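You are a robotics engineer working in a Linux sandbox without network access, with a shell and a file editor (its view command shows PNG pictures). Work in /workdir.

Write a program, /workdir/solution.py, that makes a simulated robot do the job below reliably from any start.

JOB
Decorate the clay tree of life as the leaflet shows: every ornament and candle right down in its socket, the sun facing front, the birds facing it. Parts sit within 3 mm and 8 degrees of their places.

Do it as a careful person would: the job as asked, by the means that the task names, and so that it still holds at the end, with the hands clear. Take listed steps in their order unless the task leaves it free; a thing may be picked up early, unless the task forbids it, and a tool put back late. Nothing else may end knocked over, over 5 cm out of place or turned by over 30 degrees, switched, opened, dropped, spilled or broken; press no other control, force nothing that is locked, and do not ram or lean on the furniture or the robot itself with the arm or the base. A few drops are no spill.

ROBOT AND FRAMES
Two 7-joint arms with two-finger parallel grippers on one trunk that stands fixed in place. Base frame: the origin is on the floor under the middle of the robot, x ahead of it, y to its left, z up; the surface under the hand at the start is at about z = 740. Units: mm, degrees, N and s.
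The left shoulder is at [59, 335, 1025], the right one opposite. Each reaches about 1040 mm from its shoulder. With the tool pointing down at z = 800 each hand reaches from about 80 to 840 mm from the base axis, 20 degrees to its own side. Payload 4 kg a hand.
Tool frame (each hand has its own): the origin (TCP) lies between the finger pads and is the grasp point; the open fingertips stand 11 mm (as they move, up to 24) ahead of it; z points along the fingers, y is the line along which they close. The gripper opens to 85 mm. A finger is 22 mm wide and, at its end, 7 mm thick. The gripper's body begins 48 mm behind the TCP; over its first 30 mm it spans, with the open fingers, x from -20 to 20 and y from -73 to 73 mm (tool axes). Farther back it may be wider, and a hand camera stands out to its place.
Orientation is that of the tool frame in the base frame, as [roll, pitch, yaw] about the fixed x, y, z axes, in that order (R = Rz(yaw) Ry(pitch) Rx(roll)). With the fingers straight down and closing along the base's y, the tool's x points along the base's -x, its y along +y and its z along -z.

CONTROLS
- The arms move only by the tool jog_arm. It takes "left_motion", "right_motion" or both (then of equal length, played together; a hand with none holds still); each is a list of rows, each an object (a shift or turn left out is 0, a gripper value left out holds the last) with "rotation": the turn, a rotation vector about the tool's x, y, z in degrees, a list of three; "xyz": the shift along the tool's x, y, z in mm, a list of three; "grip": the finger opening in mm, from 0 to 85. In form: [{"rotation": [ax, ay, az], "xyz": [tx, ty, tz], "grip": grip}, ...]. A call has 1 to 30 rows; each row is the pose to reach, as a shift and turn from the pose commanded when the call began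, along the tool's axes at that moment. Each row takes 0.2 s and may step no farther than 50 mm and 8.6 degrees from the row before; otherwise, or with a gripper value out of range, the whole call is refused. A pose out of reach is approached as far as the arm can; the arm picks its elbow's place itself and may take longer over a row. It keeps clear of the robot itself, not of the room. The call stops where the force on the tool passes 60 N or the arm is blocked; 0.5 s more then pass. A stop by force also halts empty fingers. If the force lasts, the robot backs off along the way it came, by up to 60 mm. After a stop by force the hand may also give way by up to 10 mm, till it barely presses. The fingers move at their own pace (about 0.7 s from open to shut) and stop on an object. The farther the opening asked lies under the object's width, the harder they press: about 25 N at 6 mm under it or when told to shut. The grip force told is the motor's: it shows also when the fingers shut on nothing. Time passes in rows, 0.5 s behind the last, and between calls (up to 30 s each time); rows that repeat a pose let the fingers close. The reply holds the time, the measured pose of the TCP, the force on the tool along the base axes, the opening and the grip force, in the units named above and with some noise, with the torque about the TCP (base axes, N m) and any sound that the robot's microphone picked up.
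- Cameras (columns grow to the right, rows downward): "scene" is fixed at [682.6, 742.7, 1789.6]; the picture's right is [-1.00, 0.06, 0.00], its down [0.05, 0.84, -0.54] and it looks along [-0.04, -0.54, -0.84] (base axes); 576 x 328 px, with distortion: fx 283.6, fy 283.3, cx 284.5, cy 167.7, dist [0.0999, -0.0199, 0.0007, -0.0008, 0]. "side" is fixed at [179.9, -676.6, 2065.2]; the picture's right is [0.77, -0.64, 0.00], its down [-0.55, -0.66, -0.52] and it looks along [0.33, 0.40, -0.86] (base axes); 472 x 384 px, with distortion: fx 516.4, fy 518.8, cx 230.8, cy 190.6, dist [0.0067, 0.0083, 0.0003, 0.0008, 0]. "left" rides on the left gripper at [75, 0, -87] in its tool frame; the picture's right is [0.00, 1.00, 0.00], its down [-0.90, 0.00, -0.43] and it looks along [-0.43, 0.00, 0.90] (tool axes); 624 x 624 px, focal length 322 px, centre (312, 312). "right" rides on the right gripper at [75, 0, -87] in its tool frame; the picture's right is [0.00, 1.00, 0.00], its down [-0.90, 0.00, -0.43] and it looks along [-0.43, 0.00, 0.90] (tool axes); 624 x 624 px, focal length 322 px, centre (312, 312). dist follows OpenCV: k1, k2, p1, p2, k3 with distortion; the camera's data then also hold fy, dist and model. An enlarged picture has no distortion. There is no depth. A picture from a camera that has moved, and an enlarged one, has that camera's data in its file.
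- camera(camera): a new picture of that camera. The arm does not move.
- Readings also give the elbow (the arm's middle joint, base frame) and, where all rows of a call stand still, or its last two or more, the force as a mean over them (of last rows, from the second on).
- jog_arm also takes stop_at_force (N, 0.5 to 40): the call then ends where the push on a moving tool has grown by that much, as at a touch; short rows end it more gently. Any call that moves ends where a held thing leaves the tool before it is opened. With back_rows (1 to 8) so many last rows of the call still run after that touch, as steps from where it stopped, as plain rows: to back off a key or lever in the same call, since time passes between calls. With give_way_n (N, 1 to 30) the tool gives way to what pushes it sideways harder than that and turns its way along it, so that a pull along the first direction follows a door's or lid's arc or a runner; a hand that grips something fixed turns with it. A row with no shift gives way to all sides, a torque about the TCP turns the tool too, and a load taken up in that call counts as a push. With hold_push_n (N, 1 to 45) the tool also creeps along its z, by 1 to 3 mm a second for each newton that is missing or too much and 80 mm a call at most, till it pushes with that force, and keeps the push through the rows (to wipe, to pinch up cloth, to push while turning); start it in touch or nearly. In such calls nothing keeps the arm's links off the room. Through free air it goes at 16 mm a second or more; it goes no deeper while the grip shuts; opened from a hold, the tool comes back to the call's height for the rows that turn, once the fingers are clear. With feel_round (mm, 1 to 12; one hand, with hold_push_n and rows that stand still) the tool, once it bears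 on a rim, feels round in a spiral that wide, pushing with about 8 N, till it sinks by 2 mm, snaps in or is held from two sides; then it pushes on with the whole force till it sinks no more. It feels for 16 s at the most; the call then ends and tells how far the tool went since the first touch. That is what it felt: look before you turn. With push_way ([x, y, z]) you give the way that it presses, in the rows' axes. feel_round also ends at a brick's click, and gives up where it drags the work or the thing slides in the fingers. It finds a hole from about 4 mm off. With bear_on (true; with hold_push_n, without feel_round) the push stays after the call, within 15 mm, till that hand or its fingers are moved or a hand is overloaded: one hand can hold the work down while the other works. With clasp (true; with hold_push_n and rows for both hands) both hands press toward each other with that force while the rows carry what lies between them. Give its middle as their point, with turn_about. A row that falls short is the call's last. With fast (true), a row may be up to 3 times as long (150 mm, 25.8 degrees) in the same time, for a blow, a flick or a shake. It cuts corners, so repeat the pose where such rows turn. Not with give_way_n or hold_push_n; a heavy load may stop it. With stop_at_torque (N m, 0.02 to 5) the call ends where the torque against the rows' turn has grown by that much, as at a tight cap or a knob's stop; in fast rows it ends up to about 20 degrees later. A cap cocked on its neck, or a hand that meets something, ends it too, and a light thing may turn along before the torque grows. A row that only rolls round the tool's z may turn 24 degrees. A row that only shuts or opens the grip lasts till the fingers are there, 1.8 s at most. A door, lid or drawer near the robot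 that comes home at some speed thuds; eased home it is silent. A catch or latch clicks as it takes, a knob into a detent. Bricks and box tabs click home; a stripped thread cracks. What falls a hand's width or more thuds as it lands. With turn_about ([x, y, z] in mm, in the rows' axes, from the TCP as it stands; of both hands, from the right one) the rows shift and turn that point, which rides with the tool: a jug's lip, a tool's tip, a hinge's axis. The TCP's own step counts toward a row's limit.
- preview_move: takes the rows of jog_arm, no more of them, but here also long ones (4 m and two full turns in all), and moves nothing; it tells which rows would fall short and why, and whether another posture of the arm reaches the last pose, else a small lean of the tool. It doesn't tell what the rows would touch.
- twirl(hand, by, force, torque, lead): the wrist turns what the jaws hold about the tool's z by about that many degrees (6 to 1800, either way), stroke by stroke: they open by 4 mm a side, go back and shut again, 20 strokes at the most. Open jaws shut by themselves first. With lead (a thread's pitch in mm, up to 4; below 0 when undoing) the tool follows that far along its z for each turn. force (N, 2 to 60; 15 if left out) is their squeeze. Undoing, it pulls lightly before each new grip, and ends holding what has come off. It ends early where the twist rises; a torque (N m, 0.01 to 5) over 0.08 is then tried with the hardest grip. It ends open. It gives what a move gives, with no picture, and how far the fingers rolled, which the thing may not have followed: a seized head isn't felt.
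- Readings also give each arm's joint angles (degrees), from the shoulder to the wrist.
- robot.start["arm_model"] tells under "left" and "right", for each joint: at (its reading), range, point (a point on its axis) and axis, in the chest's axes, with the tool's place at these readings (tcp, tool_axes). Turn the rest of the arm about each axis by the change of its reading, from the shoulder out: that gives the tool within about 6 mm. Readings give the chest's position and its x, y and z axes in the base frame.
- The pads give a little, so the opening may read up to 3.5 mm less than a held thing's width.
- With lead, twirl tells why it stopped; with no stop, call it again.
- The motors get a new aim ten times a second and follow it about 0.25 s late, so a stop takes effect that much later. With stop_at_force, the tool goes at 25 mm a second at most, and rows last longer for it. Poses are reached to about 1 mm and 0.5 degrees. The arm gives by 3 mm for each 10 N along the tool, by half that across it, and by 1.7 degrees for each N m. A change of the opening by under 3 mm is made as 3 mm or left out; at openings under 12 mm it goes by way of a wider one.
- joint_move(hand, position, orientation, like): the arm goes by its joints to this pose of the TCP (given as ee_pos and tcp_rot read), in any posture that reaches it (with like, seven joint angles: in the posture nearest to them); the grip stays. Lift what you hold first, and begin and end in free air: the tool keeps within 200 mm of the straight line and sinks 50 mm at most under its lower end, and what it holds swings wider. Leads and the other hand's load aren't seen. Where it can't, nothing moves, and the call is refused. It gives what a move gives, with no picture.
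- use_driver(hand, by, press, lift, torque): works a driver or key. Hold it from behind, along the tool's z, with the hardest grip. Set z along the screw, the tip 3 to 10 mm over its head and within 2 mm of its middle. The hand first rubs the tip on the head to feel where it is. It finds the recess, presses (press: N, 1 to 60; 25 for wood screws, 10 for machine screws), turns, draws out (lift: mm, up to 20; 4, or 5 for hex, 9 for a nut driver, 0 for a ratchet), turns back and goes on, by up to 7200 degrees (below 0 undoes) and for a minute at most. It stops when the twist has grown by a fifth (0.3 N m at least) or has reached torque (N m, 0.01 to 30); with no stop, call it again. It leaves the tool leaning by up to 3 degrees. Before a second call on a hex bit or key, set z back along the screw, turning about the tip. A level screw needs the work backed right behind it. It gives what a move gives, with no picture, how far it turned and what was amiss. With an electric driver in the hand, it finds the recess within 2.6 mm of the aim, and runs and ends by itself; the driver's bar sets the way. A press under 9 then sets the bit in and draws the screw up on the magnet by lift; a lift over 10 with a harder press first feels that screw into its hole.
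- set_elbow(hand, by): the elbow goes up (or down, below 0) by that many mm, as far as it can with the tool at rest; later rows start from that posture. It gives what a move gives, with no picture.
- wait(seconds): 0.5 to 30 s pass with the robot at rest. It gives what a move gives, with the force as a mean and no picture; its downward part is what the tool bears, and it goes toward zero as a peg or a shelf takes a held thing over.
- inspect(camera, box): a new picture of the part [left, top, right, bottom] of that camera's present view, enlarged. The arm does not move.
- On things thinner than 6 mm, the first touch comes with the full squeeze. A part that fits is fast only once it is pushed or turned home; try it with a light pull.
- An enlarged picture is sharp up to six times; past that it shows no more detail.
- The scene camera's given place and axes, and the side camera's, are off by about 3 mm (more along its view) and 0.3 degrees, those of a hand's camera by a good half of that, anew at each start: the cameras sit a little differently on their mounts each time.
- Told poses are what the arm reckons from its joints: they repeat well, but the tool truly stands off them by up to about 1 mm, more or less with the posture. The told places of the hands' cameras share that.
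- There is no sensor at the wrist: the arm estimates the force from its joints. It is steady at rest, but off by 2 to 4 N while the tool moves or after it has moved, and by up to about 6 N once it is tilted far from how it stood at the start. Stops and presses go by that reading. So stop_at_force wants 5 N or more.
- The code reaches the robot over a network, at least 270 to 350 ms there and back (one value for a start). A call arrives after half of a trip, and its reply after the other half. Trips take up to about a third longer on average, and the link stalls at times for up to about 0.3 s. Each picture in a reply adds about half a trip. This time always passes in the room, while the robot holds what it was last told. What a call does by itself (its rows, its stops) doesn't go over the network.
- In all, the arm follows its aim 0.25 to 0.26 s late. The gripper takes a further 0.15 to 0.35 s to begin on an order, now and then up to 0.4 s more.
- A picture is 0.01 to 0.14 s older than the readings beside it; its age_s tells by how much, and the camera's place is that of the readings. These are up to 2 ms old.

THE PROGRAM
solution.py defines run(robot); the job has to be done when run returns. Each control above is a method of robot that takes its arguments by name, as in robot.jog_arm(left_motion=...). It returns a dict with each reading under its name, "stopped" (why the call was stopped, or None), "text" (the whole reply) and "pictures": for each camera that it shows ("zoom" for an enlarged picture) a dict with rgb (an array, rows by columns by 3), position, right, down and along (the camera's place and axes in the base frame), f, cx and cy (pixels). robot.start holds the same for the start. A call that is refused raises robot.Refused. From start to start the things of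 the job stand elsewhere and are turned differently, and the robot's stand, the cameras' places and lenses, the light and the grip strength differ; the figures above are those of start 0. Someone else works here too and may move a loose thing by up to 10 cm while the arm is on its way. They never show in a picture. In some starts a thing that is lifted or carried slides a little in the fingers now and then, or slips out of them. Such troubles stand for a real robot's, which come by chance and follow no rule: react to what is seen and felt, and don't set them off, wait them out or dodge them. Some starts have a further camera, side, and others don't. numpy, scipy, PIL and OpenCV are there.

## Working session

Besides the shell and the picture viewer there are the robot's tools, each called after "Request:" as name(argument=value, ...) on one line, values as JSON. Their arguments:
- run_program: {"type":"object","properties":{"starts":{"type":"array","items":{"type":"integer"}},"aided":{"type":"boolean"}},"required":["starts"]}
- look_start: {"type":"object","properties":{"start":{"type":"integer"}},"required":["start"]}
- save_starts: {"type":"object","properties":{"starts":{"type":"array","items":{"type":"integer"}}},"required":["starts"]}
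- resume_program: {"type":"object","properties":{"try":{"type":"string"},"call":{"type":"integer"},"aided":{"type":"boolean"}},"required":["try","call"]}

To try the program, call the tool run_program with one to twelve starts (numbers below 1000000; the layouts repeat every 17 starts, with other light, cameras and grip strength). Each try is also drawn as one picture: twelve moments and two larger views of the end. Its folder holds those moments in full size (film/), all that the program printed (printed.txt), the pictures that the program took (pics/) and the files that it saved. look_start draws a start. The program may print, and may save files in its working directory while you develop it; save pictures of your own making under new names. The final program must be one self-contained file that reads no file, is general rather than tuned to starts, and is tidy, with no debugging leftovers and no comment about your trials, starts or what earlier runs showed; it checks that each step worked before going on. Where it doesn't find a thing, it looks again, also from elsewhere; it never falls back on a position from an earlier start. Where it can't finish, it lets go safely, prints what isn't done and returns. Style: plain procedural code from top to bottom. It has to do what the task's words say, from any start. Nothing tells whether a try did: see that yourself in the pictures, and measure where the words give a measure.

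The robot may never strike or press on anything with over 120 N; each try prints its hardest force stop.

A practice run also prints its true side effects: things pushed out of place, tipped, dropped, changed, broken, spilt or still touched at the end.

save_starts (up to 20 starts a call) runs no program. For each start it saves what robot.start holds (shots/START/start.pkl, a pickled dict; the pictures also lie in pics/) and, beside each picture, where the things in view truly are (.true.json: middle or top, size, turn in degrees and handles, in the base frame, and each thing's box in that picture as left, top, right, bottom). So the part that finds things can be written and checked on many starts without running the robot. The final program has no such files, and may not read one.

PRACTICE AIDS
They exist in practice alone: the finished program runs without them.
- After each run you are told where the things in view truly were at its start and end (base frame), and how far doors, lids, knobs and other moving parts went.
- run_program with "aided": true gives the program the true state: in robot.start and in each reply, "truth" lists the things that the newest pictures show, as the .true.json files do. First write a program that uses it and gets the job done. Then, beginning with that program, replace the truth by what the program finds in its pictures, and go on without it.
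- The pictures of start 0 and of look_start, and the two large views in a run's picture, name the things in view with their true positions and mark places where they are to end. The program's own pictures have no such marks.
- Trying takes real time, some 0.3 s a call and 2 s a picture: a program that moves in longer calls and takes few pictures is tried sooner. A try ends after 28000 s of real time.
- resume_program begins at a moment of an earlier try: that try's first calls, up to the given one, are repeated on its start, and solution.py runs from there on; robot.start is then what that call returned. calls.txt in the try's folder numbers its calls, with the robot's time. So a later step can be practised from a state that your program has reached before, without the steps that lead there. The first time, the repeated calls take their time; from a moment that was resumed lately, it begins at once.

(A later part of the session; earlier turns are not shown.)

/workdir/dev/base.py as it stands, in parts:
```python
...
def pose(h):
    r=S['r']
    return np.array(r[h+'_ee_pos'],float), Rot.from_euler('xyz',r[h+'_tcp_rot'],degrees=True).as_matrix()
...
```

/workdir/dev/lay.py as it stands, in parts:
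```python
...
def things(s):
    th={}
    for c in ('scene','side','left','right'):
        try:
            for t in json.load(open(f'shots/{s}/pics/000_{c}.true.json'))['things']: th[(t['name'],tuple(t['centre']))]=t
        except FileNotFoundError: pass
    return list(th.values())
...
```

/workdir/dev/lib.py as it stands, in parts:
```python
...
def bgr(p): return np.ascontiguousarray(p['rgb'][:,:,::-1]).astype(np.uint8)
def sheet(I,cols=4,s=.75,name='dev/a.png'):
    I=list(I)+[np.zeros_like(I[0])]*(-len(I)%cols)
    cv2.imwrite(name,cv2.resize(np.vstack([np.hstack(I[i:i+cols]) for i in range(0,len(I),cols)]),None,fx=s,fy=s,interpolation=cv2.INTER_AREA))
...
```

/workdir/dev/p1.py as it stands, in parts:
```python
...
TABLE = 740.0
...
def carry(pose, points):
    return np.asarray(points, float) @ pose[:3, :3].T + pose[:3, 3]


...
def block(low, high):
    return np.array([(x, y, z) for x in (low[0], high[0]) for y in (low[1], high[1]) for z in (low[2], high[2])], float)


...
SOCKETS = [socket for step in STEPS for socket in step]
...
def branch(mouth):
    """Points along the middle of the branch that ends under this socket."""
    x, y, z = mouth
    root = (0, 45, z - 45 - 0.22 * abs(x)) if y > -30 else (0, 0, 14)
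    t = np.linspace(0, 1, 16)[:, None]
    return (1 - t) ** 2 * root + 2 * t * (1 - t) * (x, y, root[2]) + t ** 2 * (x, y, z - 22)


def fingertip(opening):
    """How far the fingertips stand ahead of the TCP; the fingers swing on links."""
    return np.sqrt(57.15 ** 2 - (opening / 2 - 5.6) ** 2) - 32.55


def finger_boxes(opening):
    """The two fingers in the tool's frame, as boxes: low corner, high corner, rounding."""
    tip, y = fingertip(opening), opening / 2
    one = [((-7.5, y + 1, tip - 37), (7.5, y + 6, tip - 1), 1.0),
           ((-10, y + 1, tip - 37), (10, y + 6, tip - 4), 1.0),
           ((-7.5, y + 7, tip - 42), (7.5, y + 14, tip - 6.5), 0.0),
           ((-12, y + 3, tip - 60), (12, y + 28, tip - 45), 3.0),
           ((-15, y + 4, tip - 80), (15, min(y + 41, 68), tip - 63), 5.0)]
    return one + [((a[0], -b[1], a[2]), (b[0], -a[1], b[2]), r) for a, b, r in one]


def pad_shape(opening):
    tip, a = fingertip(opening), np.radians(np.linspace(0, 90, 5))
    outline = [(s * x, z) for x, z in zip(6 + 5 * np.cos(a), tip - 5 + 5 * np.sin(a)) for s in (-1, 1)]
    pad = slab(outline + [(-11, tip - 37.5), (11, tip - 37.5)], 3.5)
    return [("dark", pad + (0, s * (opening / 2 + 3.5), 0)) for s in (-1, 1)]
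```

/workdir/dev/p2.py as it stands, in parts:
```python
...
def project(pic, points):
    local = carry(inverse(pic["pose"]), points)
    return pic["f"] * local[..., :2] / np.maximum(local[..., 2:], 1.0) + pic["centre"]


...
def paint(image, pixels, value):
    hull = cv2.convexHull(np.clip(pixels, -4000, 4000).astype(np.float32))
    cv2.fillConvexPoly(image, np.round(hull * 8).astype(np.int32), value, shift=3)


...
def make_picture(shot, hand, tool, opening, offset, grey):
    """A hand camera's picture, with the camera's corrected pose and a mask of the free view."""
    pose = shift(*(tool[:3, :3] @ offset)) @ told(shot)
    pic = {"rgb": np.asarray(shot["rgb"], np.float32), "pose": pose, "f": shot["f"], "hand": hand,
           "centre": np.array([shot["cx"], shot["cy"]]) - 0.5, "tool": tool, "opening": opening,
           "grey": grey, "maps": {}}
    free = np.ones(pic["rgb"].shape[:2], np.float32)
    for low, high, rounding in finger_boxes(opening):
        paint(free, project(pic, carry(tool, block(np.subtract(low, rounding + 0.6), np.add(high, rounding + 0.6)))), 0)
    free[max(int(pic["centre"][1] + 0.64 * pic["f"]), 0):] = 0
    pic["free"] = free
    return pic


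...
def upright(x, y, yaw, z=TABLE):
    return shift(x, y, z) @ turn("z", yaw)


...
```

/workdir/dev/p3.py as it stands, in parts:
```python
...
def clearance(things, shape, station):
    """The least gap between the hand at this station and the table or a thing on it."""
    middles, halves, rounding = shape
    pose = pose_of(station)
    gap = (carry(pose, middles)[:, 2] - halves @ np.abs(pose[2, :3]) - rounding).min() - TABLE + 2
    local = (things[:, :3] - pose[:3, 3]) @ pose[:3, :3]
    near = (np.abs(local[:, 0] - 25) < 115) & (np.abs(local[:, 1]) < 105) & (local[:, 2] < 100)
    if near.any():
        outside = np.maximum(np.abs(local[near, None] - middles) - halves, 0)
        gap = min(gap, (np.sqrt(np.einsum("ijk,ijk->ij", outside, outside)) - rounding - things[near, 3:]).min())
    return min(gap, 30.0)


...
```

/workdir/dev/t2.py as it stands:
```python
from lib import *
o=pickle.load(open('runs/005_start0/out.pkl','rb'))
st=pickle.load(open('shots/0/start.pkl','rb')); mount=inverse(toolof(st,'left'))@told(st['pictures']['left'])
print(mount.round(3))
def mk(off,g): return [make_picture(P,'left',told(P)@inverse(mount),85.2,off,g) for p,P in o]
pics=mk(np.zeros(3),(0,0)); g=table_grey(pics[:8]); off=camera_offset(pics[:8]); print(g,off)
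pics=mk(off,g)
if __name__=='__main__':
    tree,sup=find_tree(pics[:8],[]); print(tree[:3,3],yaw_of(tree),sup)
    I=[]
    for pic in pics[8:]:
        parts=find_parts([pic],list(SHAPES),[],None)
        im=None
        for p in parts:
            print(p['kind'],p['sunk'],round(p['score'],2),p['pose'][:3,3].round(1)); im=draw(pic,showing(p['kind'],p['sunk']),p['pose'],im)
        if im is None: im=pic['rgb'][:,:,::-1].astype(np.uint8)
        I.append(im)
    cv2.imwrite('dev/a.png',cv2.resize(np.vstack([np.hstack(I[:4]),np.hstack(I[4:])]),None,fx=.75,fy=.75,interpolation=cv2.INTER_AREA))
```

View /workdir/dev/a.png

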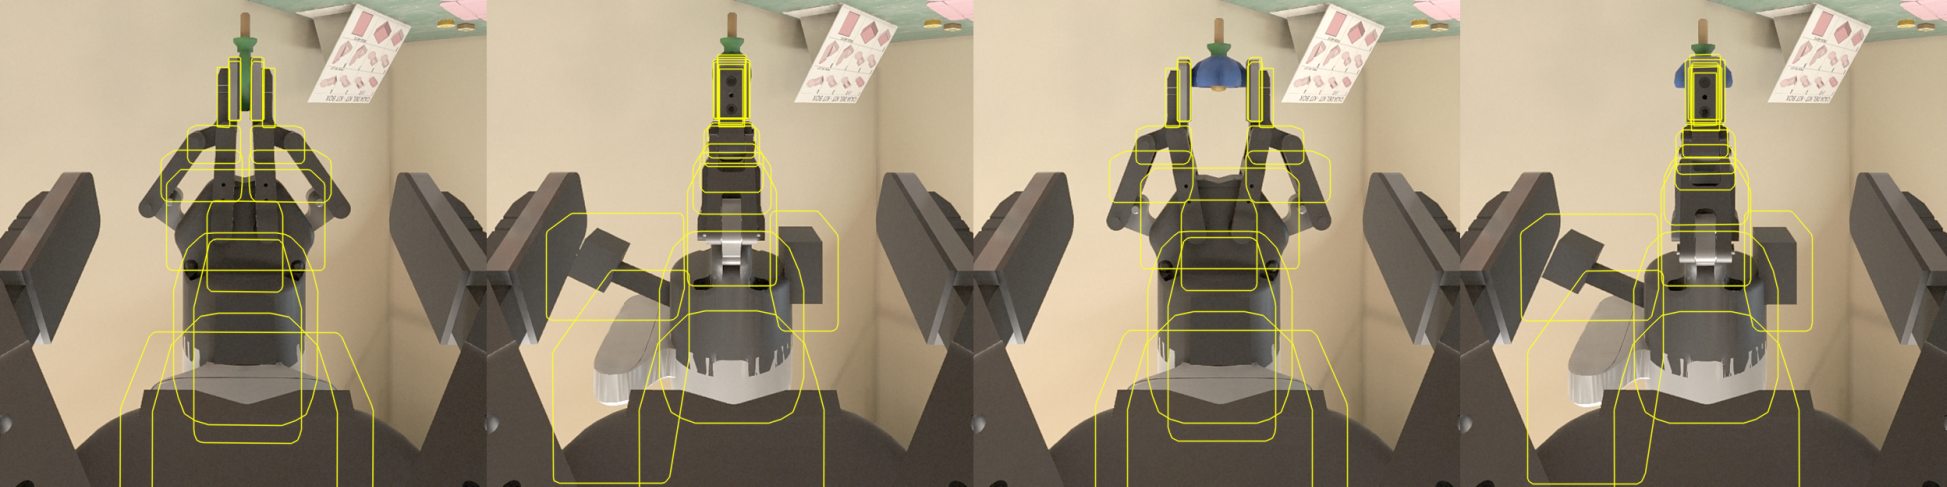

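```bash
cd /workdir; python3 - <<'E'
p=open('dev/p1.py').read()
a=p.index('def finger_boxes'); b=p.index('def pad_shape')
p=p[:a]+'''def finger_boxes(opening):
    """One finger with its links in the tool's frame, as boxes: low corner, high corner, rounding."""
    tip, y = fingertip(opening), opening / 2
    knuckle, elbow = np.array([y + 25, tip - 50]), np.array([min(57 + 0.12 * opening, 63), -64 - 0.28 * opening])
    links = [(7.5, point) for point in np.linspace(knuckle, elbow, 6)] + [(3, elbow - (12, 10))]
    links += [(13, point) for point in np.linspace((y + 9, tip - 46), (13, -77), 5)[:3]]
    return [((-7.5, y + 1, tip - 37), (7.5, y + 6, tip - 1), 1.0),
            ((-10, y + 1, tip - 37), (10, y + 6, tip - 4), 1.0),
            ((-7.5, y + 7, tip - 42), (7.5, y + 14, tip - 6.5), 0.0),
            ((-11, y + 3, tip - 54), (11, y + 23, tip - 45), 3.0)] + [((-x, *point), (x, *point), 7.0) for x, point in links]


'''+p[b:]
open('dev/p1.py','w').write(p)
p=open('dev/p2.py').read()
p=p.replace('''        paint(free, project(pic, carry(tool, block(np.subtract(low, rounding + 0.6), np.add(high, rounding + 0.6)))), 0)
''','''        for side in (-1, 1):
            box = block(np.subtract(low, rounding + 0.6), np.add(high, rounding + 0.6)) * (1, side, 1)
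            paint(free, project(pic, carry(tool, box)), 0)
''')
open('dev/p2.py','w').write(p)
p=open('dev/p3.py').read()
p=p.replace('''    """The least gap between the hand at this station and the table or a thing on it."""''','''    """The least gap between the hand, whose two sides are alike, and the table or a thing on it."""''')
p=p.replace('''    gap = (carry(pose, middles)[:, 2] - halves @ np.abs(pose[2, :3]) - rounding).min() - TABLE + 2
    local = (things[:, :3] - pose[:3, 3]) @ pose[:3, :3]
    near = (np.abs(local[:, 0] - 25) < 115) & (np.abs(local[:, 1]) < 105) & (local[:, 2] < 100)
''','''    up = pose[2, :3]
    gap = pose[2, 3] + (middles @ (up[0], -abs(up[1]), up[2]) - halves @ np.abs(up) - rounding).min() - TABLE + 2
    local = (things[:, :3] - pose[:3, 3]) @ pose[:3, :3]
    local[:, 1] = np.abs(local[:, 1])
    near = (np.abs(local[:, 0] - 25) < 115) & (local[:, 1] < 100) & (local[:, 2] < 100)
''')
open('dev/p3.py','w').write(p)
E
cat > dev/t7.py <<'E'
from t2 import *
tree=upright(650.6,102.8,-43.6); I=[]
for pic in (pics[1],pics[2],pics[4]):
    im=bgr(pic)
    for _,m,_ in SOCKETS: cv2.polylines(im,[np.int32(project(pic,carry(tree,branch(m))))],False,(0,255,255),1,cv2.LINE_AA)
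    I.append(im)
sheet(I,3,1)
E
python3 dev/t7.py >/dev/null
```

```text
(no output)
```

View /workdir/dev/a.png

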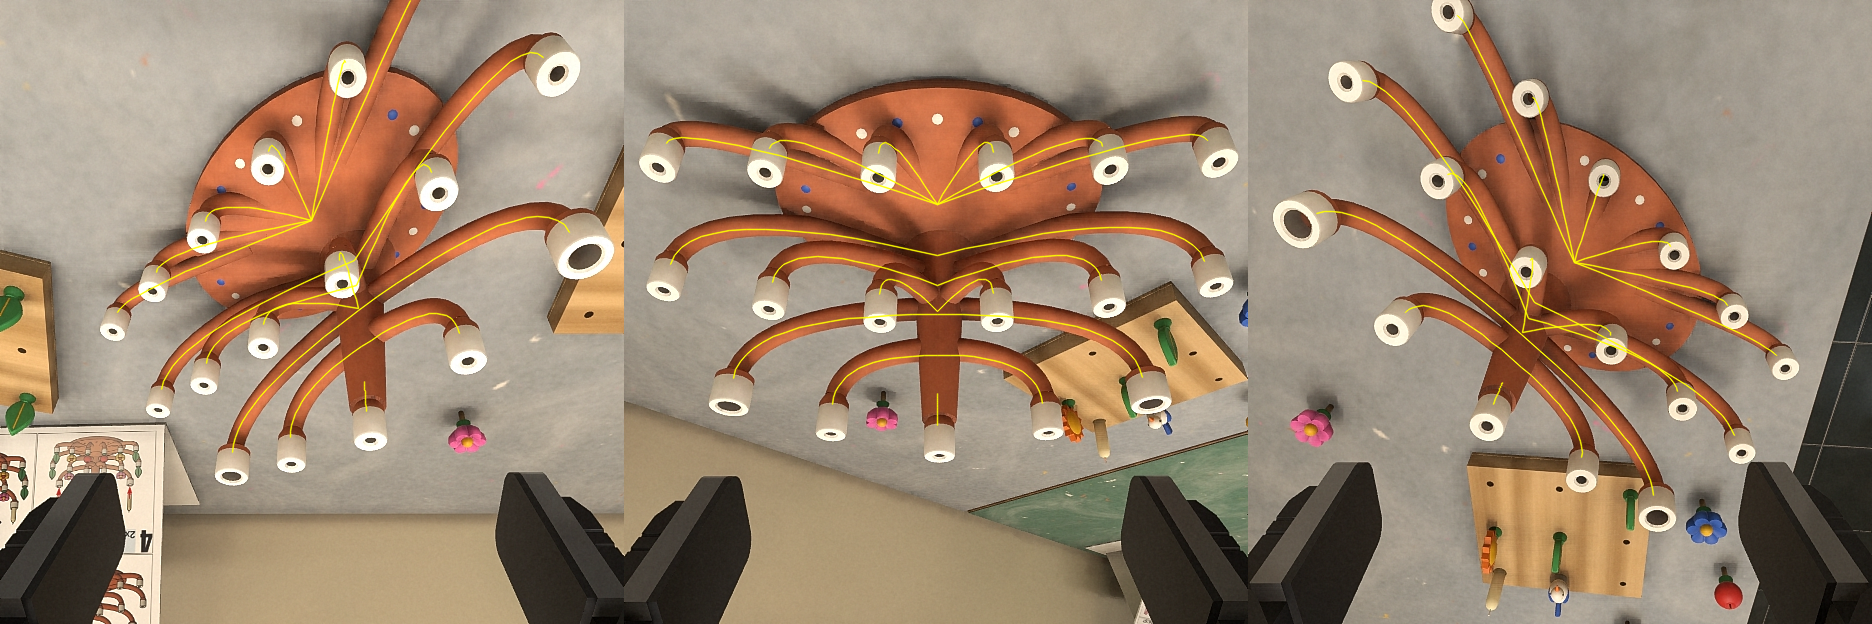

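```bash
cd /workdir && wc -l dev/p*.py && cat dev/p1.py && cat dev/build.sh
```

```text
  174 dev/p1.py
  482 dev/p2.py
  278 dev/p3.py
  405 dev/p4.py
 1339 total
"""Decorates the clay tree of life, row by row, as its leaflet shows.

Lengths are in mm and angles in degrees. A pose is a 4 x 4 matrix. A part's frame has its
origin at the tip of its peg and z along the peg; the tree's frame has its origin under the
middle of its foot, x along the rows and y toward its back.
"""
import cv2
import numpy as np
from scipy import ndimage, optimize
from scipy.spatial.transform import Rotation

TABLE = 740.0
RACK_HEIGHT = 22.0
RACK_SIDE = 180.0
PEG = 16.0


# ---------------------------------------------------------------- poses

def shift(x=0.0, y=0.0, z=0.0):
    pose = np.eye(4)
    pose[:3, 3] = x, y, z
    return pose


def turn(axis, degrees):
    i, j = {"x": (1, 2), "y": (2, 0), "z": (0, 1)}[axis]
    c, s = np.cos(np.radians(degrees)), np.sin(np.radians(degrees))
    pose = np.eye(4)
    pose[i, i], pose[i, j], pose[j, i], pose[j, j] = c, -s, s, c
    return pose


def inverse(pose):
    back = np.eye(4)
    back[:3, :3] = pose[:3, :3].T
    back[:3, 3] = -pose[:3, :3].T @ pose[:3, 3]
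    return back


def carry(pose, points):
    return np.asarray(points, float) @ pose[:3, :3].T + pose[:3, 3]


def wrap(degrees, period=360.0):
    return (degrees + period / 2) % period - period / 2


def yaw_of(pose):
    return np.degrees(np.arctan2(pose[1, 0], pose[0, 0]))


def lean_of(pose):
    return np.degrees(np.arccos(np.clip(pose[2, 2], -1, 1)))


# ---------------------------------------------------------------- shapes
# A shape is a list of convex pieces, each a colour and its corner points.

def lathe(profile, sides=20):
    a = np.arange(sides) * 2 * np.pi / sides
    return np.vstack([np.c_[r * np.cos(a), r * np.sin(a), np.full(sides, z)] for r, z in profile])


def egg(half_axes, sides=16):
    a = np.linspace(0, np.pi, sides // 2 + 3)
    return lathe(zip(np.sin(a), np.cos(a)), sides) * half_axes


def block(low, high):
    return np.array([(x, y, z) for x in (low[0], high[0]) for y in (low[1], high[1]) for z in (low[2], high[2])], float)


def slab(outline, half):
    return np.array([(x, y, z) for x, z in outline for y in (-half, half)], float)


def stalk(colour):
    return [("peg", lathe([(2, 0), (3, 1.2), (3, PEG)])),
            (colour, lathe([(7.5, PEG), (7.5, 18.2), (5, 21.5)])),
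            (colour, lathe([(5, 21.5), (5, 24.5)]))]


def flower_shape(colour, heart):
    profile = ((6.1, 23.5), (12.6, 26.5), (16.1, 30.0), (18.8, 34.0), (19.4, 38.0), (18.4, 42.1))
    petal = np.vstack([lathe([(0.36 * r, z)], 14) + (0, 0.64 * r, 0) for r, z in profile])
    return (stalk("green") + [(colour, carry(turn("z", a), petal)) for a in range(0, 360, 60)]
            + [(heart, lathe([(6.1, 39.3), (5.3, 42.4), (3, 44.6), (0, 45.4)]))])


def apple_shape():
    a = np.radians(np.linspace(-66, 66, 9))
    return stalk("green") + [("red", lathe(zip(14.5 * np.cos(a), 35.4 + 13.5 * np.sin(a)), 24))]


def leaf_shape():
    edge = ((5, 23), (9.3, 27.5), (11.5, 33), (12, 38), (10.9, 43.5), (8, 49.5), (4.3, 55.5), (0.5, 61))
    rim = [(s * x, z) for x, z in edge for s in (-1, 1)]
    face = [(np.sign(x) * max(abs(x) - 1.5, 0), min(z, 59.5)) for x, z in rim]
    return stalk("green") + [("green", np.vstack([slab(rim, 2.0), slab(face, 3.5)]))]


def sun_shape():
    triangle = slab([(21.6 * np.cos(a), 21.6 * np.sin(a)) for a in np.radians([90, 210, 330])], 3.5)
    dome = lathe([(13.6, 3.5), (9, 5.8), (4, 6.3)])
    return (stalk("green") + [("orange", carry(shift(z=43) @ turn("y", a), triangle)) for a in (0, 30, 60, 90)]
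            + [("yellow", carry(shift(z=43) @ turn("x", a), dome)) for a in (-90, 90)])


def bird_shape():
    body = shift(-0.2, 0, 33.4) @ turn("y", -15)
    return (stalk("white")
            + [("white", carry(body, egg((18.8, 10.4, 9.9)))),
               ("white", egg((7.4, 7.4, 7.4)) + (13.2, 0, 46.2)),
               ("orange", carry(shift(20, 0, 46.3) @ turn("y", 90), lathe([(2.7, 0), (0.2, 7.4)], 8))),
               ("blue", slab([(-17.9, 33.4), (-13.1, 38.1), (-22.1, 48.8), (-28.1, 43)], 2.9))]
            + [("blue", egg((8.4, 3.2, 4.6)) + (-3.6, y, 34.5)) for y in (-8.4, 8.4)])


SHAPES = {"yellow flower": flower_shape("yellow", "red"),
          "pink flower": flower_shape("pink", "yellow"),
          "blue flower": flower_shape("blue", "yellow"),
          "apple": apple_shape(), "leaf": leaf_shape(), "sun": sun_shape(), "bird": bird_shape(),
          "candle": [("wax", lathe([(6, 0), (7, 1.2), (7, 60), (5.5, 63), (2.2, 66)]))]}


# The leaflet's steps in their order: the front, the middle and the back row. Each entry is
# the part, the socket's mouth in the tree's frame, and the part's turn there.
STEPS = [[(kind, (side * x, y, z), 180.0 if kind == "bird" and side > 0 else 0.0)
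          for kind, x, z in row for side in ((-1, 1) if x else (1,))]
         for y, row in ((-65, (("apple", 32, 70), ("yellow flower", 94, 65), ("leaf", 154, 60))),
                        (-10, (("blue flower", 34, 125), ("pink flower", 100, 115), ("leaf", 166, 100))),
                        (45, (("sun", 0, 185), ("bird", 68, 170), ("candle", 136, 150))))]
SOCKETS = [socket for step in STEPS for socket in step]


def socket_shape(kind, mouth):
    radius, bore, height = (12.5, 7.2, 22.3) if kind == "candle" else (9.5, 3.2, 18.2)
    return [("white", lathe([(radius, -height), (radius, -0.75), (radius - 0.75, 0)], 24) + mouth),
            ("hole", lathe([(bore, -1.25)]) + mouth)]


def branch(mouth):
    """Points along the middle of the branch that ends under this socket."""
    x, y, z = mouth
    root = (0, 45, z - 45 - 0.22 * abs(x)) if y > -30 else (0, 0, 14)
    t = np.linspace(0, 1, 16)[:, None]
    return (1 - t) ** 2 * root + 2 * t * (1 - t) * (x, y, root[2]) + t ** 2 * (x, y, z - 22)


def fingertip(opening):
    """How far the fingertips stand ahead of the TCP; the fingers swing on links."""
    return np.sqrt(57.15 ** 2 - (opening / 2 - 5.6) ** 2) - 32.55


def finger_boxes(opening):
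    """One finger with its links in the tool's frame, as boxes: low corner, high corner, rounding."""
    tip, y = fingertip(opening), opening / 2
    knuckle, elbow = np.array([y + 25, tip - 50]), np.array([min(57 + 0.12 * opening, 63), -64 - 0.28 * opening])
    links = [(7.5, point) for point in np.linspace(knuckle, elbow, 6)] + [(3, elbow - (12, 10))]
    links += [(13, point) for point in np.linspace((y + 9, tip - 46), (13, -77), 5)[:3]]
    return [((-7.5, y + 1, tip - 37), (7.5, y + 6, tip - 1), 1.0),
            ((-10, y + 1, tip - 37), (10, y + 6, tip - 4), 1.0),
            ((-7.5, y + 7, tip - 42), (7.5, y + 14, tip - 6.5), 0.0),
            ((-11, y + 3, tip - 54), (11, y + 23, tip - 45), 3.0)] + [((-x, *point), (x, *point), 7.0) for x, point in links]


def pad_shape(opening):
    tip, a = fingertip(opening), np.radians(np.linspace(0, 90, 5))
    outline = [(s * x, z) for x, z in zip(6 + 5 * np.cos(a), tip - 5 + 5 * np.sin(a)) for s in (-1, 1)]
    pad = slab(outline + [(-11, tip - 37.5), (11, tip - 37.5)], 3.5)
    return [("dark", pad + (0, s * (opening / 2 + 3.5), 0)) for s in (-1, 1)]


cd /workdir; cat dev/p[0-9].py > solution.py; [ "$1" = final ] || cat dev/foot.py >> solution.py; python3 -c "import solution"
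```

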